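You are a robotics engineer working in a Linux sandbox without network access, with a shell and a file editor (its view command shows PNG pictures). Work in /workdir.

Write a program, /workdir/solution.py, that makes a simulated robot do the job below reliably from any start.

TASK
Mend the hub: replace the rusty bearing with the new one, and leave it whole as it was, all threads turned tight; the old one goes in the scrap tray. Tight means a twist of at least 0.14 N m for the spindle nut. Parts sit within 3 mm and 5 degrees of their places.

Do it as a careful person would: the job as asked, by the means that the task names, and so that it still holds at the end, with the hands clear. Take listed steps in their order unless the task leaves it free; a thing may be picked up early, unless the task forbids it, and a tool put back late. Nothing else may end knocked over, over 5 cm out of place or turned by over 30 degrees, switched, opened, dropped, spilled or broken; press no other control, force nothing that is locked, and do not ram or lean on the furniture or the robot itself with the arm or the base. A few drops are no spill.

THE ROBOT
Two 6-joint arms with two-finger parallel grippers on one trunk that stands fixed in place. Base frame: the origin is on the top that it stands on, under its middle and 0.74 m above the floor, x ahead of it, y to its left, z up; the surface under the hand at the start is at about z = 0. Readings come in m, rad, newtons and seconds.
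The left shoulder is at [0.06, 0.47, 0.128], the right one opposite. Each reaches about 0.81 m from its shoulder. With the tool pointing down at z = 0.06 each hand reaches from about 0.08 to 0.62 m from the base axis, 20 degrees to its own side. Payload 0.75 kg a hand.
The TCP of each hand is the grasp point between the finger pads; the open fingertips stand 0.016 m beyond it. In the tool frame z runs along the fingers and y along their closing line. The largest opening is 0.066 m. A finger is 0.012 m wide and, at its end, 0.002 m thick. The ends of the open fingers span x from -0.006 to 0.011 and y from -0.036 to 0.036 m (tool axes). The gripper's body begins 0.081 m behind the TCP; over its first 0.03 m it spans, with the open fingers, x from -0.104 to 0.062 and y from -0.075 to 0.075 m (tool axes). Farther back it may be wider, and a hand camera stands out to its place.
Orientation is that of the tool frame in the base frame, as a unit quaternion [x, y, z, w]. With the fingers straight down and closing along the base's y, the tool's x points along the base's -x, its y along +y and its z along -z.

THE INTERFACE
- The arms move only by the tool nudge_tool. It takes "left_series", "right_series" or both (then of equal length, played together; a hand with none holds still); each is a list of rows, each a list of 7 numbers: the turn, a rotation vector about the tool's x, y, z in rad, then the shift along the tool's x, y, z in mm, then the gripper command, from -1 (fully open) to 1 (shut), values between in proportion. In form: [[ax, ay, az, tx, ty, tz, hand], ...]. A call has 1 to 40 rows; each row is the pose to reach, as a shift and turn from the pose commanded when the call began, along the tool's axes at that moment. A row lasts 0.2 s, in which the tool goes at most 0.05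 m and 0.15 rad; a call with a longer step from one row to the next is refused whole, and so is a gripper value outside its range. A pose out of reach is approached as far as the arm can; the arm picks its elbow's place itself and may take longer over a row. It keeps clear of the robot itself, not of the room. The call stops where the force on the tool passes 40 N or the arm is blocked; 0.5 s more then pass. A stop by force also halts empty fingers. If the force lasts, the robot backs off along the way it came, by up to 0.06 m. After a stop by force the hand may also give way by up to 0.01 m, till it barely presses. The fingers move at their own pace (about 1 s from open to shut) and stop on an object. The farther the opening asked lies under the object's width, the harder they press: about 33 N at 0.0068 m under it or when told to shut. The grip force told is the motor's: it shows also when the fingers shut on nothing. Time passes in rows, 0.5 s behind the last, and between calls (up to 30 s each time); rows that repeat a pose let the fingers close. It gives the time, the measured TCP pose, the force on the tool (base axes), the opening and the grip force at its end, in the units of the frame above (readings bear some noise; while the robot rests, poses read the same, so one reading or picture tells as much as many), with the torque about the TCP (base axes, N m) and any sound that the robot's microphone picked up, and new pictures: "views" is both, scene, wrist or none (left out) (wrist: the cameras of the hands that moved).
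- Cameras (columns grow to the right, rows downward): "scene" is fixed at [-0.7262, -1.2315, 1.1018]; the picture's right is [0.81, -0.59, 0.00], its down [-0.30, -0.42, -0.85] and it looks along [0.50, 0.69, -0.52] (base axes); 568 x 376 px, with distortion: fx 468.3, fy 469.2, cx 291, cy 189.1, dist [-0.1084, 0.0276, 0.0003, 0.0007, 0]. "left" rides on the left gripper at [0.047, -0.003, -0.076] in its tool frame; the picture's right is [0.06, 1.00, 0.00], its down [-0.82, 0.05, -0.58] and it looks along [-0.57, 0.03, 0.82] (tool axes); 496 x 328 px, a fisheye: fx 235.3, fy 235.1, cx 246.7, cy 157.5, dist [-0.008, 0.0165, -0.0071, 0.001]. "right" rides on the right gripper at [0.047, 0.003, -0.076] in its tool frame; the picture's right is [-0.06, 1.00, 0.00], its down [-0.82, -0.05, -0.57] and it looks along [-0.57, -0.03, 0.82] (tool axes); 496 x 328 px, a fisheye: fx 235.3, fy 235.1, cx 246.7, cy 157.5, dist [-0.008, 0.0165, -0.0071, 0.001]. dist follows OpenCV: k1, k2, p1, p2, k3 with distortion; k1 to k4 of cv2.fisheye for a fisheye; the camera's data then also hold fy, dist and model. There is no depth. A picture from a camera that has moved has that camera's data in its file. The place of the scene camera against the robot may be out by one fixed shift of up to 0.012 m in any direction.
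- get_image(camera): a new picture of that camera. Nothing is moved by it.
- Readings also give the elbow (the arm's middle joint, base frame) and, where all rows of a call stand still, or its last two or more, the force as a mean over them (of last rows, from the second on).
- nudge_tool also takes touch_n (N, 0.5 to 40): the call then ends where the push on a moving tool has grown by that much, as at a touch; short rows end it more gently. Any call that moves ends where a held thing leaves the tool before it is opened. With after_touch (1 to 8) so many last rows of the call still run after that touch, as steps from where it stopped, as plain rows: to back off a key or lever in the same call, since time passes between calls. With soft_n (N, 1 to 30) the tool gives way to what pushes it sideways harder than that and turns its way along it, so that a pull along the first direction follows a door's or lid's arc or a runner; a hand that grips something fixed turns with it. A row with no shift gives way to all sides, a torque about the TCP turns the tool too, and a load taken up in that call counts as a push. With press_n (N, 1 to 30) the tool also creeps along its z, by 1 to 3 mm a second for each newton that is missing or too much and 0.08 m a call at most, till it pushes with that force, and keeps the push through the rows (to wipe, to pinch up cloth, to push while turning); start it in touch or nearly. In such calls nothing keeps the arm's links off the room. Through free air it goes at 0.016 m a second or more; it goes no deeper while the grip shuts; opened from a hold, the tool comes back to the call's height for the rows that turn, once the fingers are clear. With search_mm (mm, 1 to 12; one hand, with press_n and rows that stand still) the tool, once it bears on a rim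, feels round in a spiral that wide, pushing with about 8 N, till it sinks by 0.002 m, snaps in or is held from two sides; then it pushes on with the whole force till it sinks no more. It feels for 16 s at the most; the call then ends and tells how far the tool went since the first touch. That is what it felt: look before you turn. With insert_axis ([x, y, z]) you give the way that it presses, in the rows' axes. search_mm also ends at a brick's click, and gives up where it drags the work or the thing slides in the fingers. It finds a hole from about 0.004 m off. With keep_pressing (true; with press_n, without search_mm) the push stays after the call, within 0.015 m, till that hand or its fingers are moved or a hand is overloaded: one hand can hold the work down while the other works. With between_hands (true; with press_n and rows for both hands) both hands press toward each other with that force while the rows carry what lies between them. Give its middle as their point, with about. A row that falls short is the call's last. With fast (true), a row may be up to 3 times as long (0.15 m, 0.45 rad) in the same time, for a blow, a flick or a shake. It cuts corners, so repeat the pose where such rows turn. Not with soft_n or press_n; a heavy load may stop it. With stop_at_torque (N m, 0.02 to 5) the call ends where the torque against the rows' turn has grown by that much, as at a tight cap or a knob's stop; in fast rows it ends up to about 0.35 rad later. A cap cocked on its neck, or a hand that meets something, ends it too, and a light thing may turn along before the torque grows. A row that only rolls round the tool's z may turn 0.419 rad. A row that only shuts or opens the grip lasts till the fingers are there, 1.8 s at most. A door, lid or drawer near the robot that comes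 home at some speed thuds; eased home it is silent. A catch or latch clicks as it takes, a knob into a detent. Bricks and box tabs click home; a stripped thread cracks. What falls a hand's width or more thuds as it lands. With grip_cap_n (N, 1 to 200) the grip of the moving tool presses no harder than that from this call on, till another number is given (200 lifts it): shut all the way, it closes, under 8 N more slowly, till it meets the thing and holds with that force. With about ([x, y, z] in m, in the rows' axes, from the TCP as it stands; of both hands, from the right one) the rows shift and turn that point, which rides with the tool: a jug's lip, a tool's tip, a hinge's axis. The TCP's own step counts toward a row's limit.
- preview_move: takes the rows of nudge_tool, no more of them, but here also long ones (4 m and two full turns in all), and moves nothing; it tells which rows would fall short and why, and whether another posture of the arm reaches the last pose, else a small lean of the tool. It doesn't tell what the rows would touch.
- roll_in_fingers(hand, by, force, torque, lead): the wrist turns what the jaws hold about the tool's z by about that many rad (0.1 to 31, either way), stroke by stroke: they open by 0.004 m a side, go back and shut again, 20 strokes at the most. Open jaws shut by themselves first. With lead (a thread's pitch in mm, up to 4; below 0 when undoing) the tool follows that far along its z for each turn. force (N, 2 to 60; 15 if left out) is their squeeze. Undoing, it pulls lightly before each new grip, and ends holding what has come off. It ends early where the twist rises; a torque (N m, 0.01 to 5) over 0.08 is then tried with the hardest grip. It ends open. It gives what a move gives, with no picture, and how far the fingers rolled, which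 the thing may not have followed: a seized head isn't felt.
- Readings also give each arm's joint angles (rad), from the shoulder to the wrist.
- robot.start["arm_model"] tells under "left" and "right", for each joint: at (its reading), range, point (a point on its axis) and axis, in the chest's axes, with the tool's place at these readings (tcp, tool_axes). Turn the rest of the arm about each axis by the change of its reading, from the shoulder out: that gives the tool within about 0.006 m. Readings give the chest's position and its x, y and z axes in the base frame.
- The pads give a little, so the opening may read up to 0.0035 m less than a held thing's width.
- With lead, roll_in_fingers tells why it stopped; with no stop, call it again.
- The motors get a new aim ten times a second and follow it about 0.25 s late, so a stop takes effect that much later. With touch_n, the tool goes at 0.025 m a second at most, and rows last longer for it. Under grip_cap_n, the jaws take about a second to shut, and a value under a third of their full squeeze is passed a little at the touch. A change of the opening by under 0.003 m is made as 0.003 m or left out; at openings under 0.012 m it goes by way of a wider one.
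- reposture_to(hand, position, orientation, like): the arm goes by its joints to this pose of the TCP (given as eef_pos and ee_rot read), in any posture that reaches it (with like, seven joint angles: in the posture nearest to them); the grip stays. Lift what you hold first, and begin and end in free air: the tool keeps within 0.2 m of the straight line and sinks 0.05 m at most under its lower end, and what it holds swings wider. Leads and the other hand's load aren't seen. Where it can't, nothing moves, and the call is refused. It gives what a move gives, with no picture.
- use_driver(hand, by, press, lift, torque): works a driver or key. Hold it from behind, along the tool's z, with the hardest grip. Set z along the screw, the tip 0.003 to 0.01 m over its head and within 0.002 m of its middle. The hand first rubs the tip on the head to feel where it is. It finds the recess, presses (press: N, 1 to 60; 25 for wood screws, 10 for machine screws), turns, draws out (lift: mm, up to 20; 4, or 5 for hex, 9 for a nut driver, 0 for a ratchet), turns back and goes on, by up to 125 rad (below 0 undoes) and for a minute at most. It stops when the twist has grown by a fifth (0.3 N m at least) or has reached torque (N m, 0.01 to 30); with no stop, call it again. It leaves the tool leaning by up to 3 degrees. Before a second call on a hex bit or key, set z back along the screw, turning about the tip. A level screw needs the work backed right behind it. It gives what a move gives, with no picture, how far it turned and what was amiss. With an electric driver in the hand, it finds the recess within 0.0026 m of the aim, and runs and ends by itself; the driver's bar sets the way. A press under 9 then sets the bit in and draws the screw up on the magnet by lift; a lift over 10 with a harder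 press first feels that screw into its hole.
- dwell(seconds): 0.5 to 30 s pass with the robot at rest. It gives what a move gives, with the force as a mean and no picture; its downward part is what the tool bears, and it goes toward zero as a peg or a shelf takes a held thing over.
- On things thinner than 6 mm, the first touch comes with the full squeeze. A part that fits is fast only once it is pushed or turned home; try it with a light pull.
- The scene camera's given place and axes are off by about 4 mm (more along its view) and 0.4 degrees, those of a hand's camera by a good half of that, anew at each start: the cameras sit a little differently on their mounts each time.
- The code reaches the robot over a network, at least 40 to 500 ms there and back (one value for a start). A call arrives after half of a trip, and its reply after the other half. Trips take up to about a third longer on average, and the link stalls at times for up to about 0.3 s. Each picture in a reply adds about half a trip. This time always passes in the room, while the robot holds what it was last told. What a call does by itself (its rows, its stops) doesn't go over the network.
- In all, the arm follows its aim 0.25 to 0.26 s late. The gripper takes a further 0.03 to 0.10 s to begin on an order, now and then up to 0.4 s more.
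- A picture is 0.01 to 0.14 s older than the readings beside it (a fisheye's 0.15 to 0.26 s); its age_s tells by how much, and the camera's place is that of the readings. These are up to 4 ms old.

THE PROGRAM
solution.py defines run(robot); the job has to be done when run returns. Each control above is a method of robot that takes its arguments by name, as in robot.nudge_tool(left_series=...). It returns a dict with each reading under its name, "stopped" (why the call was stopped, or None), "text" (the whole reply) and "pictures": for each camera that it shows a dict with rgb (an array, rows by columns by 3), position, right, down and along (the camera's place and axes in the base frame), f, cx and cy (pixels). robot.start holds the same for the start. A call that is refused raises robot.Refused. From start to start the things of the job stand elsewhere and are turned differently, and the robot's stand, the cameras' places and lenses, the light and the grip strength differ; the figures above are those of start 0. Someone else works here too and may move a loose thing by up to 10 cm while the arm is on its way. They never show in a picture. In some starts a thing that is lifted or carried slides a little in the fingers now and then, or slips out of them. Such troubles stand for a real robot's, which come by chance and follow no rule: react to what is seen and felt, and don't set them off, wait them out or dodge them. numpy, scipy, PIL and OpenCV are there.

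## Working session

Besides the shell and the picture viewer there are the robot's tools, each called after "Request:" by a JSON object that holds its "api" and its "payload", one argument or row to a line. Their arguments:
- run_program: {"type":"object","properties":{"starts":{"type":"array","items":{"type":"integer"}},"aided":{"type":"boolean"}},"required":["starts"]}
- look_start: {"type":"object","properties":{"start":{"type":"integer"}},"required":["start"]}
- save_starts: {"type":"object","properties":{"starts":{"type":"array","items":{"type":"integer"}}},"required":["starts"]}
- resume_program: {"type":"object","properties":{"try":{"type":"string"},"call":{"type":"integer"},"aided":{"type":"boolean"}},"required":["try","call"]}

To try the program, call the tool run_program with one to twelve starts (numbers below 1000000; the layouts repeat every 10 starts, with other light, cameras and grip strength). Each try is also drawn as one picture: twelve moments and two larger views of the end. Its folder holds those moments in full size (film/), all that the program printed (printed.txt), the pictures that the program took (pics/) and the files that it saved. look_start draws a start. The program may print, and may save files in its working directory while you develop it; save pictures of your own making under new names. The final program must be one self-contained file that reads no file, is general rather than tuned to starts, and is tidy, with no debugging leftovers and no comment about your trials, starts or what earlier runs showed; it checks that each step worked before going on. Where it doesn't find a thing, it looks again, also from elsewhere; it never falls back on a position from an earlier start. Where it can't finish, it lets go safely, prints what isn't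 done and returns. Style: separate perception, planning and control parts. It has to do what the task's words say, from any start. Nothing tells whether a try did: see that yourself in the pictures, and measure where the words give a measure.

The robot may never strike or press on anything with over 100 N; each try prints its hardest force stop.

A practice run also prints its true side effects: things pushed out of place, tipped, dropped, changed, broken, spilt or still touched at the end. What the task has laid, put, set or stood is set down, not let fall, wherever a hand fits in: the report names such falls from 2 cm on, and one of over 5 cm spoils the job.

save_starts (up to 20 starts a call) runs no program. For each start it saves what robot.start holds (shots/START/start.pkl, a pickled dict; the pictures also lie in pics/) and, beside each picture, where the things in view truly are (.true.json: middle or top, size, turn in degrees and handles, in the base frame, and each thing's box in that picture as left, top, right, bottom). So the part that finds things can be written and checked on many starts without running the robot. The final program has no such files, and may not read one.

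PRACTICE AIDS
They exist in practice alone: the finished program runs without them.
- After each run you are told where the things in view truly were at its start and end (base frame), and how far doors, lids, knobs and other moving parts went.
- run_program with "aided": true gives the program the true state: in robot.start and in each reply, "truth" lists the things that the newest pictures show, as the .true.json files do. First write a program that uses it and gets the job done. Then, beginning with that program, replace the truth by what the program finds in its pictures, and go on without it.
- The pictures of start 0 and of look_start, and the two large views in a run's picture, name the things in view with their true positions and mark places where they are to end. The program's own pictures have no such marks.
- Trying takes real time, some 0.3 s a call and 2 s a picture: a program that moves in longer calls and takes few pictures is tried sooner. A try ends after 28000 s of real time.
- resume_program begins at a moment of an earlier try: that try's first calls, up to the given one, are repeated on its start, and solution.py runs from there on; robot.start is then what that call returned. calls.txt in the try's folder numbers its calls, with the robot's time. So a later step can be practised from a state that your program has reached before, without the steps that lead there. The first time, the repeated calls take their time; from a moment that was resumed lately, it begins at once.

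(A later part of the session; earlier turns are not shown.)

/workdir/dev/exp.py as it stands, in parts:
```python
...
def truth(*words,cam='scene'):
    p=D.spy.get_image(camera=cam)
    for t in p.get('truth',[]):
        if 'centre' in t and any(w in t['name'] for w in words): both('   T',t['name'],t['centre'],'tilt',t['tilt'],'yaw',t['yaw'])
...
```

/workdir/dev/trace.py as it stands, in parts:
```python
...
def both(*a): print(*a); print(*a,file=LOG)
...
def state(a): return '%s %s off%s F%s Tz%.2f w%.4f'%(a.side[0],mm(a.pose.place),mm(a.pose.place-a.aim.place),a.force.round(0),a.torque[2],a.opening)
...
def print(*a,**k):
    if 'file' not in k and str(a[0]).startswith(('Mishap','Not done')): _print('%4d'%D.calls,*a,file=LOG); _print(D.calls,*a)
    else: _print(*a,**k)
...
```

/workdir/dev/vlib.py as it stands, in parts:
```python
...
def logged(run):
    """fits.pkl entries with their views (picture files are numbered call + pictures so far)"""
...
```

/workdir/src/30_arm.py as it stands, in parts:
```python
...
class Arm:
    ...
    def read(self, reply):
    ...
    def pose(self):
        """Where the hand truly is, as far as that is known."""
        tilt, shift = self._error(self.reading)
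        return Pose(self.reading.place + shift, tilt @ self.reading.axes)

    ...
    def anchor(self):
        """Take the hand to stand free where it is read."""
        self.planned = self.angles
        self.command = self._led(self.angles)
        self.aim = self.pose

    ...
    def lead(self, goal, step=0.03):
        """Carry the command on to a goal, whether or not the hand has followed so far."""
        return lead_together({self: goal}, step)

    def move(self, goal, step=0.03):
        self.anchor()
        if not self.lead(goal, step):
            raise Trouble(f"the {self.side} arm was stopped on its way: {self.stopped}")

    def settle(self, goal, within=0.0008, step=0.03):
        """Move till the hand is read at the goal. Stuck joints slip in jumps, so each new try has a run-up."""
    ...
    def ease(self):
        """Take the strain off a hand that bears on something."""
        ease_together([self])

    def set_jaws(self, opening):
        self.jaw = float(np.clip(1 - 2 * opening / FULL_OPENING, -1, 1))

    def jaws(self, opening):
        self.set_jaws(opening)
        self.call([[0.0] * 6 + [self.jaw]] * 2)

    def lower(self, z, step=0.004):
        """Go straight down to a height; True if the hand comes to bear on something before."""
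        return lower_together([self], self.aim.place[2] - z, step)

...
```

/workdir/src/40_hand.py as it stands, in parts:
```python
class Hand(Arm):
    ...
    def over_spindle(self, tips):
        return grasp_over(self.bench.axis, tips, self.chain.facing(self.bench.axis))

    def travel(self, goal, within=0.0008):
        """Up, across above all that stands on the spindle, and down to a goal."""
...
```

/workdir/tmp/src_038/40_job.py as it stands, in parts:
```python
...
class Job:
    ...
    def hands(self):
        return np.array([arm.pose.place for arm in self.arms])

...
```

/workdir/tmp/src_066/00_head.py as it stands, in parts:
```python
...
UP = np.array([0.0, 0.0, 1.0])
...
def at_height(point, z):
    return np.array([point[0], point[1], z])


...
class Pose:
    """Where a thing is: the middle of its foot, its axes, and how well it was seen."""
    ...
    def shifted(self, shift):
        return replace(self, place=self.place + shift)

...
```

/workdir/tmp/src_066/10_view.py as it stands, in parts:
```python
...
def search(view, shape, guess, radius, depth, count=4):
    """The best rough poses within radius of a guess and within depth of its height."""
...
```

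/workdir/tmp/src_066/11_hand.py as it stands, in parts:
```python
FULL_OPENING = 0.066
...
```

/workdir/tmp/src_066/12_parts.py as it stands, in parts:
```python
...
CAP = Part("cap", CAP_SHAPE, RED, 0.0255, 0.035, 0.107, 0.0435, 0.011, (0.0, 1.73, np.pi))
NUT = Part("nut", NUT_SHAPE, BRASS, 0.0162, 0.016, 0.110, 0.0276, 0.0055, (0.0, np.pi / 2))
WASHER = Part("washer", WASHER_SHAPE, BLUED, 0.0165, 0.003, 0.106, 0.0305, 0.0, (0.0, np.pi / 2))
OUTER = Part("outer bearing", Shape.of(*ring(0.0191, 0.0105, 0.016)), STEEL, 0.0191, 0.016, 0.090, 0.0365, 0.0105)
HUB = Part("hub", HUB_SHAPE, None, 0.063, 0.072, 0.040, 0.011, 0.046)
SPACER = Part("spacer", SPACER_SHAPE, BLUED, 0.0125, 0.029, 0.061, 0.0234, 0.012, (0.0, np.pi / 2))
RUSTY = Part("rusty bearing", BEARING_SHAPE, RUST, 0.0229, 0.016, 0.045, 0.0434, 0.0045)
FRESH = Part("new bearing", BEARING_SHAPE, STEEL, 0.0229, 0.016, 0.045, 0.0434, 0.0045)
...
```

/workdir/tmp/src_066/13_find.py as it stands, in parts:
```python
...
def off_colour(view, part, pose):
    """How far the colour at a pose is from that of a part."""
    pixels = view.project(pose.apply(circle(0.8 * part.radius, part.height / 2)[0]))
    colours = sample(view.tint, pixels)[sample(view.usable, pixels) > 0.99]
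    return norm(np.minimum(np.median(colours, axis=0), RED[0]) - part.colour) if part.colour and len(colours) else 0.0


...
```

```bash
cd /workdir && awk '/=== step 12 /,/=== step 13 /' runs/067_start2/trace.txt | cut -c1-170 | grep -v "~ fit \|examine\|survey" | head -50; awk '/=== step 10 /,/=== step 12 /' runs/067_start2/trace.txt | cut -c1-200 | head -32
```

```text
=== step 12 after call 366 scrap the rusty bearing
 366  > scrap
 366   > take rusty bearing
 366    > reach_seat rusty bearing
 375     . settle n4  r [156.4  48.2  83.2] off[ 0.2 -0.4 -0.3] F[1. 4. 4.] Tz-0.01 w0.0656
 376     . settle n1  r [156.3  48.1  65.1] off[ 0.1 -0.2 -0.4] F[-0. -1.  3.] Tz-0.02 w0.0656
 376    < reach_seat P([155.7  45.9  45. ] tilt 0.0 yaw 0 s0.00)
 377    . jaws n1  r [156.   48.2  65. ] off[-0.2 -0.1 -0.5] F[0. 3. 7.] Tz-0.04 w0.0422
 377    > draw_up
 378     !! stopped in row 4 (right hand): the held thing left the tool; the commanded pose is now the measured one
 378       .. r [155.9  49.1  77.1] off[0. 0. 0.] F[-2. -9. -4.] Tz-0.03 w0.0181
 378 Mishap: the rusty bearing slipped from the fingers.
 378  > recover rusty bearing
 381   . jaws n1  r [156.3  49.8  76.7] off[ 0.4  0.7 -0.4] F[ 2. 10.  2.] Tz-0.02 w0.0241
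 382   > locate rusty bearing
 388     . settle n1  l [143.5  25.7 208.6] off[-0.5 -1.6  0.4] F[-2. 15. -6.] Tz0.05 w0.0658
 389     W bearing spacer [0.255, 0.178, 0.014] tilt 0 yaw -172.0 was [0.228, 0.169, 0.031] 124.0
 393     . settle n1  l [167.8  64.5 208.4] off[0.3 0.  0.2] F[  3. -14.   5.] Tz0.02 w0.0658
 394     ~ fit_twice pic 394 P([156.3  44.   44.7] tilt 0.3 yaw -0 s0.41) usty bearing d[-3.7 -6.  -0.3] t0 y98.0
 394  > scrap
 394   > take rusty bearing
 394    > reach_seat rusty bearing
 401     . settle n3  r [155.5  48.4  82.6] off[-0.4 -0.1 -0.5] F[ 0. -0.  3.] Tz0.04 w0.0658
 403     . settle n2  r [156.3  48.8  65.5] off[-0.2  0.5  0. ] F[0. 3. 5.] Tz-0.01 w0.0658
 403    < reach_seat P([155.7  45.9  45. ] tilt 0.0 yaw 0 s0.00)
 404    . jaws n1  r [155.8  48.7  64.3] off[-0.7  0.4 -1.2] F[1. 3. 8.] Tz-0.04 w0.0418
 404    > draw_up
 405       .. r [156.2  49.   72.7] off[0.4 0.3 4.4] F[-0. -3. -4.] Tz0.00 w0.0365
 405 Mishap: the rusty bearing slipped from the fingers.
 405  > recover rusty bearing
 406   !! stopped in row 6 (right hand): the held thing left the tool; the commanded pose is now the measured one
 408   . jaws n1  r [156.   48.9  75.7] off[-0.2 -0.1  3. ] F[ -5. -18.  -1.] Tz-0.03 w0.0241
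 409   > locate rusty bearing
 415     . settle n1  l [142.9  25.8 207.9] off[-1.1 -1.5 -0.3] F[-3. 13. -5.] Tz0.06 w0.0658
 420     . settle n1  l [168.3  64.  208.4] off[ 0.8 -0.5  0.2] F[ 1. -2. -5.] Tz0.02 w0.0658
 421     ~ fit_twice pic 421 P([156.2  43.7  44.7] tilt 0.2 yaw -0 s0.41) usty bearing d[-3.8 -6.3 -0.3] t0 y98.0
 421  > scrap
 421   > take rusty bearing
 421    > reach_seat rusty bearing
 429     . settle n4  r [156.3  48.7  82.5] off[ 0.2  0.6 -0.2] F[1. 4. 4.] Tz0.01 w0.0660
 430     . settle n1  r [155.9  47.9  66.2] off[-0.3 -0.4  0.7] F[0. 3. 5.] Tz0.02 w0.0660
 430    < reach_seat P([155.7  45.9  45. ] tilt 0.0 yaw 0 s0.00)
 431    . jaws n1  r [156.1  48.   65.3] off[-0.1 -0.3 -0.2] F[ 3. 12. 11.] Tz-0.02 w0.0413
 431    > draw_up
 432     !! stopped in row 4 (right hand): the held thing left the tool; the commanded pose is now the measured one
 432       .. r [156.   48.4  76.8] off[0. 0. 0.] F[ -1. -10.  -5.] Tz0.00 w0.0181
 432 Mishap: the rusty bearing slipped from the fingers.
 432  > recover rusty bearing
 435   . jaws n1  r [156.1  48.8  76.7] off[ 0.1  0.4 -0.1] F[2. 8. 3.] Tz-0.03 w0.0241
 436   > locate rusty bearing
=== step 10 after call 275 sight the bare spindle
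 275  > sight_fixture
 275   > calibrate_on_fixture right
 280    . settle n2  r [156.1  48.5 160.7] off[ 0.  -0.   0.7] F[ 5. 25.  5.] Tz0.04 w0.0656
 281    ~ fit_fixture pic 281 P([159.5  43.4   2.9] tilt 1.9 yaw 86 s0.61) 
 285    . settle n4  r [156.3  48.7 159. ] off[ 0.3  0.6 -1.2] F[ 4. 25.  5.] Tz0.01 w0.0656
 286    ~ fit_fixture pic 286 P([156.3  45.    1. ] tilt 0.3 yaw -4 s0.59) 
 286   > calibrate_on_fixture left
 292    . settle n1  l [155.7  43.4 160.2] off[-0.5 -0.   0.2] F[-3. 13. -4.] Tz-0.04 w0.0656
 293    ~ fit_fixture pic 293 P([155.8  46.4   1.4] tilt 0.2 yaw 85 s0.63) 
 294    . settle n1  l [156.6  43.  160. ] off[ 0.4 -0.4 -0. ] F[-4. 12. -4.] Tz-0.05 w0.0656
 295    ~ fit_fixture pic 295 P([155.7  45.8   0.1] tilt 0.1 yaw 85 s0.64) 
=== step 11 after call 295 take off the spacer
 295  > stow spacer
 295   > take spacer
 295    > reach_seat spacer
 297     . settle n2  l [156.6  43.6 113.2] off[0.3 0.4 1.1] F[ 1. -2.  5.] Tz0.01 w0.0656
 300     . settle n3  l [156.4  42.8  88.6] off[ 0.2 -0.3 -0.5] F[ 0. -2.  5.] Tz0.01 w0.0656
 300    < reach_seat P([155.7  45.9  61. ] tilt 0.0 yaw 0 s0.00)
 301    . jaws n1  l [156.1  42.7  88.1] off[-0.1 -0.4 -1. ] F[-0. -4.  9.] Tz0.05 w0.0234
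 301    > draw_up
 302       .. l [155.6  43.   91.3] off[-0.5  0.3 -0.8] F[-0. -1. -8.] Tz0.03 w0.0234
 303       .. l [156.   42.9  95.7] off[-0.1  0.2 -0.4] F[-0. -0. -8.] Tz0.02 w0.0234
 304       .. l [155.9  42.9  99.1] off[-0.2  0.2 -1. ] F[ 0. -0. -7.] Tz0.04 w0.0234
 305       .. l [155.9  42.8 102.4] off[-0.2  0.1 -1.7] F[-1.  0. -7.] Tz0.01 w0.0234
 306     > gauge
 307      W bearing spacer [0.16, 0.051, 0.15] tilt 0 yaw 90.0 was [0.16, 0.05, 0.075] 90.0
 307      ~ fit_held pic 307 P([155.3  46.6 135.4] tilt 0.8 yaw 0 s0.53) aring spacer d[-4.7 -4.4 -0.6] t0 y90.0
 307   > park
 307    > set_down [250.0, 180.0, 0.0]
 315     W bearing spacer [0.229, 0.166, 0.013] tilt 90 yaw 124.0 was [0.16, 0.051, 0.15] 90.0
   SAB 315 spacer left hand [ 96.1 132.9  53.5] -> ([73.0, 120.0, 13.0], 90)
```

```bash
cd /workdir && cat > tmp/r1.py <<'E'
import re,glob
for d in sorted(glob.glob('runs/05[3-9]_*')+glob.glob('runs/06[0-9]_*')):
    try: L=open(d+'/trace.txt').read().split('\n')
    except: continue
    for i,l in enumerate(L):
        if '< reach_seat' in l and ' 45. ]' in l:
            j=L[i+1]; m=re.search(r'jaws n1  (\w) \[([^\]]*)\].*F\[([^\]]*)\].*w([\d.]+)',j)
            if not m: continue
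            out=[]
            for k in L[i+3:i+16]:
                mm=re.search(r'\.\. \w \[([^\]]*)\] off\[([^\]]*)\] F\[([^\]]*)\].*w([\d.]+)',k)
                if mm: out.append('%s/%s/%s'%(mm[1].split()[2],mm[3].split()[2],mm[4][3:]))
                elif 'Mishap' in k: out.append('SLIP'); break
                elif 'fit_held' in k: out.append(re.sub(r'.*P\(\[[^\]]*\]','',k)[:70]); break
            print(d[5:],m[1],m[2].split()[2],m[4],' '.join(out))
E
python3 tmp/r1.py
```

```text
053_start10 l 65.4 0.0433 67.2/-6./433 70.2/-8./433 74.1/-9./433 78.6/-8./433  tilt 0.1 yaw -0 s0.58) usty bearing d[ 0.1  0.8 -0.5] t0 y-89.0
053_start14 l 64.1 0.0429 67.9/-8./429 71.9/-10./429 75.9/-10./429 79.6/-8./429  tilt 0.0 yaw -0 s0.63) usty bearing d[-0.1  1.7 -0.7] t0 y-91.0
053_start16 l 64.5 0.0435 65.8/-10./435 69./-10./435 73.2/-10./435 77.6/-8./435  tilt 0.5 yaw -0 s0.57) usty bearing d[-0.9 -2.6 -1.1] t1 y-88.0
053_start19 l 66. 0.0425 74.4/-3./372 SLIP
053_start19 l 65.5 0.0427 67.5/-8./427 71.1/-8./427 75.3/-7./427 79.4/-8./427  tilt 0.2 yaw -0 s0.60) usty bearing d[-0.8 -4.8 -1. ] t0 y-95.0
057_start7 l 63.5 0.0428 64.9/-9./428 68.2/-8./428 73.4/-8./428 77.6/-8./428  tilt 0.1 yaw -0 s0.59) usty bearing d[-0.7 -0.1 -1. ] t0 y-91.0
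058_start23 r 63.1 0.0429 68.3/-6./429 71.7/-8./429 75.8/-7./429  tilt 0.6 yaw 0 s0.65) usty bearing d[0.1 4.6 1.3] t0 y89.0
058_start24 l 65. 0.0426 68./-6./426 70.5/-9./426 74./-10./426 79.5/-7./426  tilt 0.7 yaw -0 s0.57) usty bearing d[0.6 2.4 0.3] t0 y-91.0
058_start25 l 63.5 0.0428 67.3/-8./428 71.3/-8./428 75.4/-8./428 79.3/-8./428  tilt 0.2 yaw -0 s0.57) usty bearing d[ 3.  -1.7 -0.5] t0 y-93.0
058_start26 l 65.3 0.0425 68.3/-9./425 71.7/-10./425 75.1/-8./425 79.2/-8./425  tilt 0.2 yaw -0 s0.57) usty bearing d[-1.3 -2.6 -0. ] t0 y-97.0
058_start27 l 64.7 0.0429 67./-5./429 70.3/-9./429 73.8/-9./429 78.2/-7./429  tilt 0.3 yaw 0 s0.59) usty bearing d[-0.7 -0.5 -0. ] t0 y-92.0
058_start28 l 64.6 0.0425 65.9/-9./425 69.4/-9./425 73.4/-10./425 77.8/-8./425  tilt 0.2 yaw -0 s0.60) usty bearing d[-6.2 -6.9 -1.4] t0 y-92.0
058_start29 l 64.1 0.0430 67.5/-9./430 72.3/-9./430 75.4/-9./430 79.4/-7./430  tilt 0.6 yaw -0 s0.54) usty bearing d[-2.3 -5.3 -0.6] t3 y-95.0
058_start30 l 64.5 0.0432 65.8/-8./430 75.6/-5./363 SLIP
058_start30 l 63.5 0.0426 66.5/-9./426 70.2/-8./426 74.3/-9./426 78.3/-8./426  tilt 0.2 yaw -0 s0.57) usty bearing d[ 1.   0.9 -0.8] t0 y-95.0
058_start31 l 64.9 0.0433 69.8/-7./433 71.6/-7./433 75.4/-7./433 79.5/-7./433  tilt 0.2 yaw 0 s0.56) usty bearing d[-4.  -3.6  0.2] t0 y-89.0
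058_start32 r 63.7 0.0432 65.4/-7./432 70.3/-8./432 75.2/-7./432 81.6/-4./432  tilt 0.4 yaw -0 s0.65) usty bearing d[-2.8 -1.1 -1.3] t0 y91.0
061_start35 l 65.3 0.0431 66.8/-9./429 71./-8./429 75.1/-8./429 79.1/-8./429 SLIP
061_start35 l 65.3 0.0433 69.2/-7./433 72.5/-9./433 77.3/-9./433  tilt 0.3 yaw 0 s0.61) usty bearing d[ 2.4 -1.1 -0.8] t1 y-133.0
061_start38 l 65.2 0.0425 66.9/-10./425 70.8/-10./425 74.4/-11./425 80.1/-7./425  tilt 0.1 yaw 0 s0.60) usty bearing d[-6.5 -6.5  0. ] t0 y-93.0
061_start39 l 64.2 0.0433 68.2/-5./433 71.1/-8./433 76.4/-7./429  tilt 0.2 yaw -0 s0.59) usty bearing d[-1.3 -5.7 -0.6] t0 y-92.0
063_start29 l 63.3 0.0432 66.1/-9./431 70.6/-7./431 75./-7./431 79.2/-9./431  tilt 0.2 yaw -0 s0.56) usty bearing d[-1.5 -5.6 -0.7] t0 y-92.0
063_start39 l 64.8 0.0433 68.7/-4./429 71.1/-8./429 74.6/-8./429 79.2/-8./429  tilt 0.3 yaw 0 s0.62) usty bearing d[-1.8 -5.3 -0.9] t0 y-93.0
063_start43 r 64.4 0.0428 69./-6./428 72.8/-7./428 77./-6./428  tilt 0.2 yaw 0 s0.61) usty bearing d[0.3 4.2 0.3] t0 y90.0
063_start44 l 64.5 0.0428 68.5/-8./428 72.2/-8./428 77.2/-7./428  tilt 0.3 yaw -0 s0.58) usty bearing d[-0.4  1.9 -0.7] t0 y-91.0
063_start45 l 63.6 0.0438 67.2/-8./438 70.3/-8./438 74.5/-9./438 77.7/-8./438  tilt 0.1 yaw -0 s0.58) usty bearing d[ 2.8 -1.1 -1.3] t0 y-113.0
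063_start46 l 64.1 0.0434 68.1/-9./434 69.4/-10./434 73.6/-9./434 78./-9./434  tilt 0.2 yaw 0 s0.61) usty bearing d[-1.  -2.3 -0.5] t0 y-89.0
063_start47 l 64.6 0.0428 66.5/-8./428 70.2/-8./428 72.9/-9./428 77.4/-9./428  tilt 0.1 yaw 0 s0.60) usty bearing d[ 0.3 -0.8 -0.4] t0 y-92.0
063_start48 l 63.3 0.0424 66.3/-8./424 69.9/-8./424 74.5/-9./424 77.8/-8./424  tilt 0.1 yaw 0 s0.59) usty bearing d[-6.2 -5.9 -0.8] t0 y-91.0
063_start51 l 63.5 0.0432 68.8/-7./432 72./-7./432 75.9/-9./432  tilt 0.2 yaw -0 s0.54) usty bearing d[-2.7 -4.8 -1.4] t0 y-91.0
063_start52 r 64.5 0.0439 69.6/-3./439 72.4/-8./439 76.7/-6./439  tilt 0.3 yaw 0 s0.59) usty bearing d[-4.8 -3.6  0.4] t0 y86.0
067_start0 l 63.6 0.0434 65.1/-9./434 68.9/-9./434 72.9/-9./434 77.6/-8./434  tilt 0.1 yaw 0 s0.62) usty bearing d[ 0.2  0.7 -0.6] t0 y-89.0
067_start0 l 62.9 0.0428 64.1/-9./428 68.7/-9./428 73.7/-9./428 78.2/-8./428  tilt 0.4 yaw -0 s0.62) new bearing d[ 0.5  1.  -0.1] t0 y142.0
067_start2 r 65. 0.0422 77.1/-4./181 SLIP
067_start2 r 64.3 0.0418 72.7/-4./365 SLIP
067_start2 r 65.3 0.0413 76.8/-5./181 SLIP
067_start2 r 66.4 0.0406 77.7/-5./180 SLIP
```

```bash
cd /workdir && cat > tmp/e70.py <<'E'
def exp(job):
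    h=job.hands[1]
    for g in (0.0035,0.0025,0.0015,0.0005,-0.0005,-0.0015):
        h.set_jaws(FULL_OPENING)
        h.travel(h.over_spindle(RUSTY.seat+RUSTY.height+0.006))
        h.settle(h.over_spindle(RUSTY.seat+g),step=0.01)
        h.jaws(0.0); both('g',g,state(h))
        z=h.pose.place[2]; h.anchor()
        for k in range(10):
            h.lead(h.aim.shifted(0.004*UP),0.004); both('     ',state(h))
            if h.pose.place[2]>z+0.008 or h.opening<0.03: break
        truth('rusty')
        h.anchor()
        if h.opening>0.03: h.lower(z-0.01,0.003); h.ease()
        h.jaws(FULL_OPENING)
        h.move(h.over_spindle(RUSTY.seat+RUSTY.height+0.02))
E
python3 dev/exp.py 067_start2 12 tmp/e70.py
```

```text
(no output)
```

Request:
{"api": "resume_program", "payload": {
  "try": "067_start2",
  "call": 366,
  "aided": true
}}

```text
start 2: the program ran to its end; ended at 873 s after 100 calls; force stops 0; side effects: none; picture: runs/070_start2/film.png
truly, at the start (base frame, m): new bearing middle [0.181, 0.196, 0.008], turned 2.0 degrees; four-stud hub middle [0.16, 0.05, 0.076], turned 90.0 degrees; red grease cap middle [0.16, 0.05, 0.125], turned 90.0 degrees; scrap tray top [0.132, -0.114, 0.004], turned 97.0 degrees
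truly, at the end (base frame, m): new bearing middle [0.181, 0.197, 0.008], turned 2.0 degrees; bearing spacer middle [0.255, 0.178, 0.014], turned -172.0 degrees; four-stud hub middle [0.266, -0.135, 0.036], turned 91.0 degrees; small outer bearing middle [0.266, -0.136, 0.058], turned 92.0 degrees; spindle washer middle [0.028, 0.164, 0.002], turned -169.0 degrees; spindle nut middle [0.094, 0.175, 0.008], turned 55.0 degrees; red grease cap middle [0.292, 0.115, 0.018], turned -130.0 degrees; rusty bearing middle [0.16, 0.05, 0.053], turned 97.0 degrees; scrap tray top [0.132, -0.114, 0.004], turned 97.0 degrees; scrap tray middle [0.132, -0.114, 0.014], turned 97.0 degrees; hub leaflet middle [-0.178, 0.086, 0.133], turned 90.0 degrees
g 0.0035 r [156.1  48.4  65. ] off[-0.1  0.1  0.5] F[ 1.  8. 11.] Tz-0.01 w0.0424
      r [156.3  48.8  73.4] off[0.2 0.4 4.4] F[-1. -2. -5.] Tz-0.02 w0.0360
   T rusty bearing [0.16, 0.05, 0.053] tilt 0 yaw 98.0
g 0.0025 r [156.3  48.1  60.9] off[ 0.1 -0.2 -2.6] F[-1.  1.  5.] Tz-0.03 w0.0426
      r [156.3  47.7  66.3] off[ 0.  -0.4  1.4] F[ 0. -1. -7.] Tz0.02 w0.0426
      r [156.2  48.4  70.1] off[-0.1  0.3  1.2] F[ 4. 20. -2.] Tz-0.01 w0.0426
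   T rusty bearing [0.16, 0.05, 0.062] tilt 0 yaw 98.0
g 0.0015 r [155.5  47.6  61. ] off[-0.9 -0.5 -1.4] F[0. 2. 7.] Tz0.00 w0.0426
      r [155.7  47.8  66.3] off[0.2 0.2 1.3] F[-0. -2. -6.] Tz0.03 w0.0426
      r [155.7  47.6  69.6] off[0.2 0.  0.6] F[ 1. -2. -7.] Tz0.05 w0.0426
   T rusty bearing [0.16, 0.05, 0.062] tilt 0 yaw 99.0
g 0.0005 r [156.   48.2  60.3] off[-0.2 -0.1 -1.2] F[-1.  1.  6.] Tz-0.04 w0.0426
      r [156.2  48.   67.6] off[ 0.2 -0.2  3.3] F[ 5. 21. -1.] Tz0.00 w0.0426
      r [156.   47.1  68.7] off[ 0.  -1.1  0.4] F[ 1.  0. -8.] Tz0.04 w0.0426
   T rusty bearing [0.16, 0.05, 0.062] tilt 0 yaw 98.0
g -0.0005 r [156.2  48.4  60.2] off[-0.2 -0.3 -0.3] F[ 2. 13. 12.] Tz0.00 w0.0427
      r [155.8  48.1  62.8] off[-0.4 -0.3 -1.4] F[ 1.  4. -8.] Tz0.01 w0.0427
      r [155.6  47.9  66.4] off[-0.6 -0.5 -1.8] F[ 1.  2. -8.] Tz0.02 w0.0427
      r [155.7  48.1  70.3] off[-0.5 -0.3 -1.9] F[ 1.  3. -8.] Tz-0.02 w0.0427
   T rusty bearing [0.16, 0.05, 0.063] tilt 0 yaw 97.0
g -0.0015 r [155.4  47.9  58. ] off[-0.8 -0.4 -1.5] F[0. 2. 6.] Tz0.00 w0.0427
      r [155.7  47.6  61.4] off[ 0.3 -0.3 -0.6] F[-1.  0. -7.] Tz-0.01 w0.0427
      r [155.8  47.6  65.3] off[ 0.4 -0.3 -0.7] F[-1.  2. -8.] Tz-0.01 w0.0427
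      r [155.6  47.7  69.3] off[ 0.2 -0.2 -0.7] F[-0.  2. -8.] Tz-0.01 w0.0427
   T rusty bearing [0.16, 0.05, 0.064] tilt 0 yaw 97.0
```

```bash
cd /workdir && cat > tmp/r2.py <<'E'
import re,glob
for d in sorted(glob.glob('runs/05[3-9]_*')+glob.glob('runs/06[0-9]_*')):
    try: L=open(d+'/trace.txt').read().split('\n')
    except: continue
    for i,l in enumerate(L):
        if '> reach_for new bearing' in l:
            for j in range(i,i+20):
                if '< reach_for' in L[j] or 'Mishap' in L[j]: break
            m=re.search(r'jaws n1  (\w) \[([^\]]*)\].*F\[([^\]]*)\].*w([\d.]+)',L[j+1])
            if not m: print(d,L[j][:80]); continue
            foot=re.search(r'P\(\[([^\]]*)\]',L[j])[1].split()[2]
            nxt=[k for k in L[j+2:j+6] if 'Mishap' in k or 'fit_held' in k]
            print(d[5:],m[1],'foot',foot,'z',m[2].split()[2],'d %.1f'%(float(m[2].split()[2])-float(foot)-16),'F',m[3].split()[2],m[4],nxt[0].strip()[:110] if nxt else '')
E
python3 tmp/r2.py | cut -c1-150
```

```text
053_start10 r foot -0.3 z 19.5 d 3.8 F 6. 0.0440 363       ~ fit_held pic 363 P([ 151.3 -188.7   18.1] tilt 0.3 yaw 0 s0.58) new bearing d[ 0.3  2.3 -
053_start14 r foot -2.3 z 18. d 4.3 F 9. 0.0425 338       ~ fit_held pic 338 P([ 132.2 -117.7   17.6] tilt 0.2 yaw 0 s0.59) new bearing d[ 1.2  2.3 -2
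053_start15 r foot 2.1 z 22. d 3.9 F 10. 0.0435 39      ~ fit_held pic 39 P([ 188.8 -159.8   19.1] tilt 0.2 yaw -0 s0.58) new bearing d[5.8 0.2 2.1] t
053_start16 r foot 2.3 z 22.6 d 4.3 F 6. 0.0438 40      ~ fit_held pic 40 P([ 146.3 -108.    21.4] tilt 0.2 yaw -0 s0.57) new bearing d[3.3 0.  1.4] t
053_start16 r foot -1.5 z 18.5 d 4.0 F 7. 0.0438 369       ~ fit_held pic 369 P([  50.2 -174.9   17.4] tilt 0.2 yaw -0 s0.56) new bearing d[ 1.2  0.1 
053_start19 r foot -5.5 z 15. d 4.5 F 7. 0.0432 527       ~ fit_held pic 527 P([ 153.6 -236.7   12.3] tilt 0.1 yaw 0 s0.55) new bearing d[-4.4  2.3 -5
054_start4 r foot -3.7 z 15.4 d 3.1 F 2. 0.0426 39      ~ fit_held pic 39 P([ 132.5 -117.2   16.7] tilt 0.3 yaw 0 s0.61) new bearing d[ 0.5  3.8 -4.3]
054_start5 r foot 1.7 z 21.3 d 3.6 F 7. 0.0433 38      ~ fit_held pic 38 P([ 188.7 -158.9   19.4] tilt 0.5 yaw -0 s0.63) new bearing d[ 6.7 -0.9  1.4]
054_start6 r foot 2.9 z 23.6 d 4.7 F 5. 0.0436 42      ~ fit_held pic 42 P([ 146.7 -107.9   22.3] tilt 0.2 yaw -0 s0.54) new bearing d[3.7 0.1 2.3] t0
054_start8 r foot 4.4 z 23.3 d 2.9 F 7. 0.0438 41      ~ fit_held pic 41 P([ 128.9 -164.    22.1] tilt 0.4 yaw 0 s0.59) new bearing d[-4.1 -7.   4.1] 
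057_start7 r foot -1. z 19.3 d 4.3 F 9. 0.0439 585       ~ fit_held pic 585 P([243.6 -62.1  17.2] tilt 0.1 yaw 0 s0.63) new bearing d[-3.4  0.9 -1.8] 
058_start23 l foot -1.5 z 18.9 d 4.4 F 7. 0.0438 345       ~ fit_held pic 345 P([210.7 191.2  15. ] tilt 0.5 yaw 0 s0.63) new bearing d[-1.3  3.2 -1. 
058_start24 r foot -1.5 z 17.5 d 3.0 F 4. 0.0426 375       ~ fit_held pic 375 P([ 132.2 -120.    19.2] tilt 0.3 yaw 0 s0.53) new bearing d[ 1.2  3.  -
058_start25 r foot 1.6 z 21.1 d 3.5 F 9. 0.0436 38      ~ fit_held pic 38 P([ 188.9 -161.4   20.1] tilt 0.8 yaw -0 s0.60) new bearing d[ 5.9 -0.4  1.1
058_start25 r foot -0.8 z 17.9 d 2.7 F 7. 0.0436 375       ~ fit_held pic 375 P([ 276.5 -121.6   16.8] tilt 0.5 yaw -0 s0.60) new bearing d[ 1.5 -0.6 
058_start26 r foot 1.7 z 23. d 5.3 F 7. 0.0437 44      ~ fit_held pic 44 P([ 145.9 -108.4   21.7] tilt 0.5 yaw 0 s0.50) new bearing d[2.9 0.6 1.7] t0 
058_start26 r foot -0.7 z 19.9 d 4.6 F 8. 0.0433 393       ~ fit_held pic 393 P([  48.6 -172.    18.4] tilt 0.3 yaw 0 s0.55) new bearing d[ 1.6  0.  -
058_start27 r foot -1.3 z 18.5 d 3.8 F 4. 0.0437 352       ~ fit_held pic 352 P([242.4 -63.1  16.9] tilt 0.5 yaw 0 s0.66) new bearing d[-3.6 -0.1 -1.1
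runs/058_start28   34 Mishap: the new bearing is not where it was.
058_start28 r foot 0.5 z 21.3 d 4.8 F 11. 0.0431 415       ~ fit_held pic 415 P([ 145.2 -251.1   19.1] tilt 0.3 yaw -0 s0.62) new bearing d[-7.8 -5.1 
058_start29 r foot -5.7 z 14.1 d 3.8 F 6. 0.0433 364       ~ fit_held pic 364 P([ 153.7 -235.3   12. ] tilt 0.2 yaw -0 s0.55) new bearing d[-4.3  2.7 
058_start30 r foot -0.4 z 19.6 d 4.0 F 7. 0.0428 369       ~ fit_held pic 369 P([ 151.  -188.5   18.1] tilt 0.1 yaw -0 s0.57) new bearing d[ 1.   2.5 
058_start31 r foot 0.2 z 19.7 d 3.5 F 4. 0.0440 37      ~ fit_held pic 37 P([  22.7 -177.7   19.8] tilt 0.1 yaw -0 s0.61) new bearing d[-3.3 -0.7 -0.2
058_start31 r foot -0.5 z 19.1 d 3.6 F 8. 0.0425 371       ~ fit_held pic 371 P([ 228.7 -203.6   18.2] tilt 0.7 yaw -0 s0.59) new bearing d[-5.3 -4.6 
058_start32 l foot -1.2 z 19.1 d 4.3 F 3. 0.0437 362       ~ fit_held pic 362 P([177.9 192.2  17.2] tilt 0.5 yaw 0 s0.53) new bearing d[-2.1 -2.8 -0.8
061_start35 r foot 1.5 z 22.1 d 4.6 F 7. 0.0433 42      ~ fit_held pic 42 P([ 188.6 -160.4   18.5] tilt 0.6 yaw -0 s0.54) new bearing d[ 5.6 -0.4  1.5
061_start35 r foot 1.7 z 22. d 4.3 F 7. 0.0431 75      ~ fit_held pic 75 P([ 187.  -159.7   19. ] tilt 0.7 yaw -0 s0.55) new bearing d[ 6.  -0.7  2. ]
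061_start35 r foot -1.5 z 18.2 d 3.7 F 6. 0.0438 439       ~ fit_held pic 439 P([ 269.  -119.5   17.1] tilt 0.4 yaw 0 s0.45) new bearing d[ 2.  -0.5 -
061_start38 r foot 4.1 z 25.7 d 5.6 F 7. 0.0437 38      ~ fit_held pic 38 P([ 129.4 -164.5   20.4] tilt 0.1 yaw 0 s0.56) new bearing d[-3.6 -7.5  4.4]
061_start38 r foot -0.7 z 19.9 d 4.6 F 10. 0.0437 380       ~ fit_held pic 380 P([  18.5 -178.8   16.2] tilt 0.5 yaw 0 s0.54) new bearing d[-2.5 -5.8 
runs/061_start39  341 Mishap: the new bearing is not where it was.
061_start39 r foot -5.2 z 15.1 d 4.3 F 14. 0.0425 478       ~ fit_held pic 478 P([ 151.7 -237.3   14.4] tilt 0.3 yaw -0 s0.66) new bearing d[-5.3  1.7
063_start29 r foot -5.5 z 15.6 d 5.1 F 6. 0.0433 352       ~ fit_held pic 352 P([ 153.4 -236.2   12.5] tilt 0.3 yaw -0 s0.56) new bearing d[-4.6  2.8 
063_start39 r foot -5.8 z 14.2 d 4.0 F 11. 0.0425 349       ~ fit_held pic 349 P([ 151.6 -234.8   13.3] tilt 0.2 yaw -0 s0.56) new bearing d[-5.4  3.2
063_start43 l foot -0.6 z 18.4 d 3.0 F 14. 0.0428 352       ~ fit_held pic 352 P([211.  189.6  17.2] tilt 0.2 yaw 0 s0.64) new bearing d[-1.   2.6 -0.
063_start44 r foot -2.1 z 18.3 d 4.4 F 11. 0.0425 352       ~ fit_held pic 352 P([ 132.7 -118.7   15.4] tilt 0.5 yaw 0 s0.59) new bearing d[ 0.7  2.3 
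063_start45 r foot 2.3 z 22.2 d 3.9 F 5. 0.0438 40      ~ fit_held pic 40 P([ 190.2 -160.1   20.1] tilt 0.3 yaw 0 s0.53) new bearing d[ 6.2 -0.1  2.1]
063_start45 r foot -4. z 16.8 d 4.8 F 9. 0.0435 388       ~ fit_held pic 388 P([ 280.9 -123.    12.1] tilt 0.9 yaw -0 s0.39) new bearing d[ 2.9 -2.  -
runs/063_start46   33 Mishap: the new bearing is not where it was.
063_start46 r foot -0.1 z 20. d 4.1 F 12. 0.0434 395       ~ fit_held pic 395 P([116.6 -61.2  18.3] tilt 0.5 yaw -0 s0.61) new bearing d[-1.4 -0.2 -0.
063_start47 r foot -1.3 z 18.6 d 3.9 F 4. 0.0428 354       ~ fit_held pic 354 P([243.6 -62.6  16.6] tilt 0.7 yaw -0 s0.72) new bearing d[-2.4  0.4 -1.
063_start48 r foot 4.4 z 24.2 d 3.8 F 6. 0.0436 38      ~ fit_held pic 38 P([ 130.2 -165.1   22.4] tilt 0.3 yaw -0 s0.57) new bearing d[-3.8 -7.1  4.4
063_start48 r foot -0.4 z 20.1 d 4.5 F 7. 0.0436 370       ~ fit_held pic 370 P([  17.  -178.1   17.3] tilt 0.6 yaw 0 s0.57) new bearing d[-3.  -5.1 -
063_start51 r foot 0. z 20.3 d 4.3 F 8. 0.0439 38      ~ fit_held pic 38 P([  24.2 -177.4   18.6] tilt 0.4 yaw 0 s0.60) new bearing d[-2.8 -1.4 -0.4] 
063_start51 r foot -0.4 z 19.4 d 3.8 F 6. 0.0439 380       ~ fit_held pic 380 P([ 217.4 -230.2   18.6] tilt 0.2 yaw -0 s0.66) new bearing d[-4.6 -3.2 
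063_start52 l foot 0.4 z 21. d 4.6 F 7. 0.0429 467       ~ fit_held pic 467 P([177.2 194.8  19.2] tilt 0.3 yaw -0 s0.65) new bearing d[-2.8 -2.2  0.2]
067_start0 r foot -0.7 z 18.6 d 3.3 F 7. 0.0428 367       ~ fit_held pic 367 P([ 150.9 -188.8   18.7] tilt 0.4 yaw 0 s0.54) new bearing d[ 0.9  1.2 -1
067_start1 r foot 0.5 z 21. d 4.5 F 11. 0.0440 41      ~ fit_held pic 41 P([  23.5 -175.9   20.1] tilt 0.2 yaw 0 s0.59) new bearing d[-3.5 -0.9  0.1] 
067_start1 r foot 0.4 z 20.6 d 4.2 F 7. 0.0437 80      ~ fit_held pic 80 P([  20.6 -189.2   20.4] tilt 0.2 yaw -0 s0.53) new bearing d[-2.4 -2.2  0.4]
```

```bash
cd /workdir && cat tmp/x2.py | head -50; cat dev/vlib.py
```

```text
exec(open('/workdir/dev/vlib.py').read())
import copy
from multiprocessing import Pool
ORDER=[FRESH,SPACER,HUB,OUTER,WASHER,NUT,CAP]
def one(run):
    out=[]
    for e,v in logged(run):
        if e['name']!='fit' or len(e['args'])<5 or e['args'][2:]!=[0.003,0.006,0.03]: continue
        g=Pose(**e['args'][1]); part=[p for p in ORDER if abs(p.seat-g.place[2])<1e-4 and p is not HUB][0]; axis=at_height(g.place,0)
        i=ORDER.index(part); row=[]
        for sought,known in ((part,ORDER[:i]),(ORDER[i+1] if part not in(SPACER,CAP) else None,ORDER[:i+1])):
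            if sought is None: row+=[np.nan,np.nan]; continue
            sh=with_tubes(sought.shape,SPINDLE_TUBES,sought.seat); seat=Pose(axis+sought.seat*UP)
            a=fit(v,sh,seat,.003,.006,.03); w=copy.copy(v); w.usable=v.usable.copy()
            known=[p for p in known if not(HUB in known and p in(FRESH,SPACER))]
            hide_stack(w,axis,{p:Pose(axis+p.seat*UP,turn(np.pi/4*UP)) for p in known})
            b=fit(w,sh,seat,.003,.006,.03); row+=[a.score,b.score]
        out.append((part.name,run[-10:],e['pic'],*row))
    return out
runs=[r for r in sorted(glob.glob('/workdir/runs/058_*')+glob.glob('/workdir/runs/063_*')) if os.path.exists(r+'/fits.pkl')]
with Pool(os.cpu_count()) as p: res=sum(p.map(one,runs),[])
pickle.dump(res,open('/workdir/tmp/x2.pkl','wb'))
for part in ORDER:
    r=[x for x in res if x[0]==part.name]
    if not r: continue
    print(part.name)
    for k,l in enumerate(('true  old','true  new','next old','next new')): print('  ',l,' '.join('%2.0f'%(100*x[3+k]) for x in r))
import sys,json,glob,pickle,os
for f in sorted(glob.glob('/workdir/src/[012]*.py')): exec(open(f).read())
np.set_printoptions(precision=4, suppress=True, linewidth=200)
def loadpic(f):
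    d=json.load(open(f[:-4]+'.json')); d['rgb']=cv2.imread(f)[:,:,::-1].copy(); return d
def draw(pic,view,items,S=3,gamma=0.7,box=None,txt=''):
    im=(255*(pic['rgb'][:,:,::-1]/255.)**gamma).astype(np.uint8).copy()
    im[view.usable<0.5]=im[view.usable<0.5]*0.7+np.array([50,0,0])
    im=cv2.resize(im,None,fx=S,fy=S,interpolation=cv2.INTER_CUBIC); allp=[]
    for shape,pose in items:
        _,px,n=outline_in(view,shape,pose); off,w=nearest_edges(view,px,n,2.); allp.append(px)
        for u,o,ww in zip(px,off,w):
            if np.abs(u).max()<3000: cv2.circle(im,tuple(int(round((v+.5)*S-.5)) for v in u),1,(0,255,0) if ww>0.3 and abs(o)<0.9 else (0,0,255),-1 if S>2 else 0)
    if box is not None:
        c=(np.vstack(allp).min(0)+np.vstack(allp).max(0))/2; h,w_=pic['rgb'].shape[:2]
        x=int(np.clip(c[0]-box/2,0,w_-box)); y=int(np.clip(c[1]-box/2,0,h-box)); im=im[int(y*S):int(y*S)+int(box*S),int(x*S):int(x*S)+int(box*S)].copy()
    cv2.putText(im,txt,(3,14),0,0.45,(0,255,255),1)
    return im
def sheet(ims,cols,out='/workdir/tmp/m.png'):
    h=max(i.shape[0] for i in ims); w=max(i.shape[1] for i in ims)
    ims=[cv2.copyMakeBorder(i,0,h-i.shape[0],0,w-i.shape[1],0) for i in ims]
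    while len(ims)%cols: ims.append(ims[0]*0)
    cv2.imwrite(out,np.vstack([np.hstack(ims[i:i+cols]) for i in range(0,len(ims),cols)]))
def shapefit(make,theta,obs,spread,iters=6,fixed=(),sig=0.003):
    """obs: list of [view,pose]; fits shared shape parameters and the poses."""
    from scipy.optimize import least_squares
    names=[k for k in theta if k not in fixed]; th0=dict(theta); priors=[p for v,p in obs]
    for it in range(iters):
        sh=make(**theta); data=[]
        for v,p in obs:
            seen=sh.visible((v.camera.place-p.place)@p.axes); _,px,n=outline_in(v,sh,p); off,w=nearest_edges(v,px,n,3. if it<2 else 2. if it<4 else 1.5)
            data.append((seen,px+off[:,None]*n,n,np.sqrt(w)))
        def res(x):
            s=make(**{**theta,**{k:theta[k]+x[i]*1e-3 for i,k in enumerate(names)}}); out=[[(theta[k]+x[i]*1e-3-th0[k])/sig for i,k in enumerate(names)]]
            for j,((v,p),(seen,tg,n,w)) in enumerate(zip(obs,data)):
                d=x[len(names)+6*j:][:6]*[1e-3,1e-3,1e-3,1e-2,1e-2,1e-2]; q=Pose(p.place+d[:3],turn(d[3:])@p.axes)
                out+=[w*((v.project(q.apply(s.points[seen]))-tg)*n).sum(1), np.r_[q.place-priors[j].place,turn_vector(q.axes@priors[j].axes.T)]/spread*0.5]
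            return np.concatenate(out)
        x=least_squares(res,np.zeros(len(names)+6*len(obs)),loss='soft_l1',f_scale=0.5,max_nfev=8,diff_step=None).x
        theta={**theta,**{k:theta[k]+x[i]*1e-3 for i,k in enumerate(names)}}
        for j,o in enumerate(obs):
            d=x[len(names)+6*j:][:6]*[1e-3,1e-3,1e-3,1e-2,1e-2,1e-2]; o[1]=Pose(o[1].place+d[:3],turn(d[3:])@o[1].axes)
    print({k:round(v,4) for k,v in theta.items()})
    return theta
_M={}
def toolpose(r,side): return Pose(np.array(r[side+'_eef_pos']),Rotation.from_quat(r[side+'_ee_rot']).as_matrix())
def mount0(side,start=0):
    if (side,start) not in _M:
        S=pickle.load(open(f'/workdir/shots/{start}/start.pkl','rb')); t=toolpose(S,side); c=View(S['pictures'][side]).camera
        nom=Pose(t.axes.T@(c.place-t.place),t.axes.T@c.axes); _M[side,start]=(nom,calibrate_mount(S['pictures'][side],nom,0.066))
    return _M[side,start]
def oldlog(run):
    """views of the first dev harness (start 0)"""
    out=[]
    for tag,r in pickle.load(open(f'/workdir/runs/{run}/log.pkl','rb')):
        for side,pic in r['pictures'].items():
            if side=='scene' : continue
            nom,m=mount0(side); c=View(pic).camera; Rt=c.axes@nom.axes.T; t=Pose(c.place-Rt@nom.place,Rt)
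            v=View(pic,Pose(t.apply(m.place),t.axes@m.axes)); w=r.get(side+'_gripper_width',0.066)
            for o in finger_outlines(w): v.hide(t.apply(o))
            v.tool=t; v.pic=pic; v.side=side; v.truth={x['name']:x for x in r.get('truth') or [] if 'centre' in x}; out.append(v)
            if len(r['pictures'])>1: break
    return out
def survey_views(run):
    out=[]
    for o in pickle.load(open(f'/workdir/runs/{run}/views.pkl','rb')):
        t=Pose(**o['pose']); v=View(o['pic'],t.carry(Pose(**o['mount'])))
        for ol in finger_outlines(o['w']): v.hide(t.apply(ol))
        v.tool=t; v.pic=o['pic']; v.side=o['side']; v.tag=o['tag']; v.truth={x['name']:x for x in o['truth'] or [] if 'centre' in x}; out.append(v)
    return out
def logged(run):
    """fits.pkl entries with their views (picture files are numbered call + pictures so far)"""
    files=sorted((f for f in glob.glob(run+'/pics/*.png') if not os.path.basename(f).startswith('000')),key=lambda f:int(os.path.basename(f).split('_')[0]))
    nums=[int(os.path.basename(f).split('_')[0]) for f in files]
    calls=[int(l.split()[0]) for l in open(run+'/calls.txt') if 'get_image' in l][-len(files):]
    at=dict(zip(calls,files))
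    for e in pickle.load(open(run+'/fits.pkl','rb')):
        if e['pic'] not in at: continue
        pic=loadpic(at[e['pic']]); v=View(pic,Pose(**e['camera'])); v.usable=np.unpackbits(e['usable'])[:v.usable.size].reshape(v.usable.shape).astype(np.float32); v.pic=pic
        yield e,v

def twice(run):
    """fit_twice entries with their two views"""
    files=sorted((f for f in glob.glob(run+'/pics/*.png') if not os.path.basename(f).startswith('000')),key=lambda f:int(os.path.basename(f).split('_')[0]))
    at=dict(enumerate(f for f in files if 'scene' not in f)); parts={p.name:p for p in (CAP,NUT,WASHER,OUTER,HUB,SPACER,RUSTY,FRESH)}
    for e in pickle.load(open(run+'/fits.pkl','rb')):
        if e['name']!='fit_twice': continue
        vs=[]
        for c,cam,u in zip(e['pics'],e['cameras'],e['usables']):
            pic=loadpic(at[c]); v=View(pic,Pose(**cam)); v.usable=np.unpackbits(u)[:v.usable.size].reshape(v.usable.shape).astype(np.float32); v.pic=pic; vs.append(v)
        yield e,vs,parts[e['part']],[Pose(**g) for g in e['guesses']]
```

```bash
cd /workdir && cat > tmp/x3.py <<'E'
exec(open('/workdir/dev/vlib.py').read())
from multiprocessing import Pool
ORDER=[FRESH,SPACER,HUB,OUTER,WASHER,NUT,CAP]
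def one(run):
    out=[]
    for e,v in logged(run):
        if e['name']!='fit' or len(e['args'])<5 or e['args'][2:]!=[0.003,0.006,0.03]: continue
        g=Pose(**e['args'][1]); part=[p for p in ORDER if abs(p.seat-g.place[2])<1e-4 and p is not HUB][0]; axis=at_height(g.place,0)
        i=ORDER.index(part); p=Pose(**e['pose'])
        nxt=ORDER[i+1] if part not in (SPACER,CAP) else RUSTY
        out.append((part.name,off_colour(v,part,p),off_colour(v,nxt,Pose(axis+nxt.seat*UP)),off_colour(v,RUSTY,p)))
    return out
runs=[r for r in sorted(glob.glob('/workdir/runs/058_*')+glob.glob('/workdir/runs/063_*')) if os.path.exists(r+'/fits.pkl')]
with Pool(os.cpu_count()) as p: res=sum(p.map(one,runs),[])
for part in ORDER:
    r=[x for x in res if x[0]==part.name]
    if not r: continue
    print(part.name)
    for k,l in enumerate(('true','next','as rusty')[:3 if part is FRESH else 2]): print('  ',l,' '.join('%2.0f'%(100*x[1+k]) for x in r))
E
python3 tmp/x3.py
```

```text
new bearing
   true  8  4  3  2  1  3  3  3  2  8  4  3  4  3  6  4  2  3  2  6
   next 15 11 10 10  9 11 10 10 11 13 11 11 11 11 10 11 10 10  9 12
   as rusty 19 25 24 24 27 24 24 24 27 19 24 23 23 25 21 24 26 25 26 20
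spacer
   true  6 13  8 11 10  9 11 10 12  5  6  7 11  5  5  7  5  8 10 13  6
   next 19 28 24 29 21 25 27 23 26 17 23 27 27 21 22 26 25 25 24 26 21
outer bearing
   true  4  6  9 10  9 10  8 10  5 10  7  4  3 10  8  4  3 10 11 11 10  9  7  4
   next 10  4 13 14 13 13 12 14  7 13 12 12 11 13 12 11  9 13 13 14 13 12 12 11
washer
   true  8  6  6  6  5  6  6  5  5  9  5  7  6  6  4  5  7  5  3  2 13 13 13  4  5  5  5
   next 36 42 39 39 40 41 41 41 39 36 41 38 39 40 42 41 42 42 42 42 42 41 42 43 40 41 41
nut
   true  8  4  2  2  1  2  3  1  7  7  1  7  6  1  0  1  4  8  5
   next 64 72 71 71 70 72 73 73 68 63 72 72 65 74 71 71 69 71 63
cap
   true  4  3  1  1  1  1  1  1  3  3  2  1  4  1  2  1  2  3  1
   next 38 40 39 39 39 39 39 39 38 38 39 39 38 39 39 39 39 38 39
```

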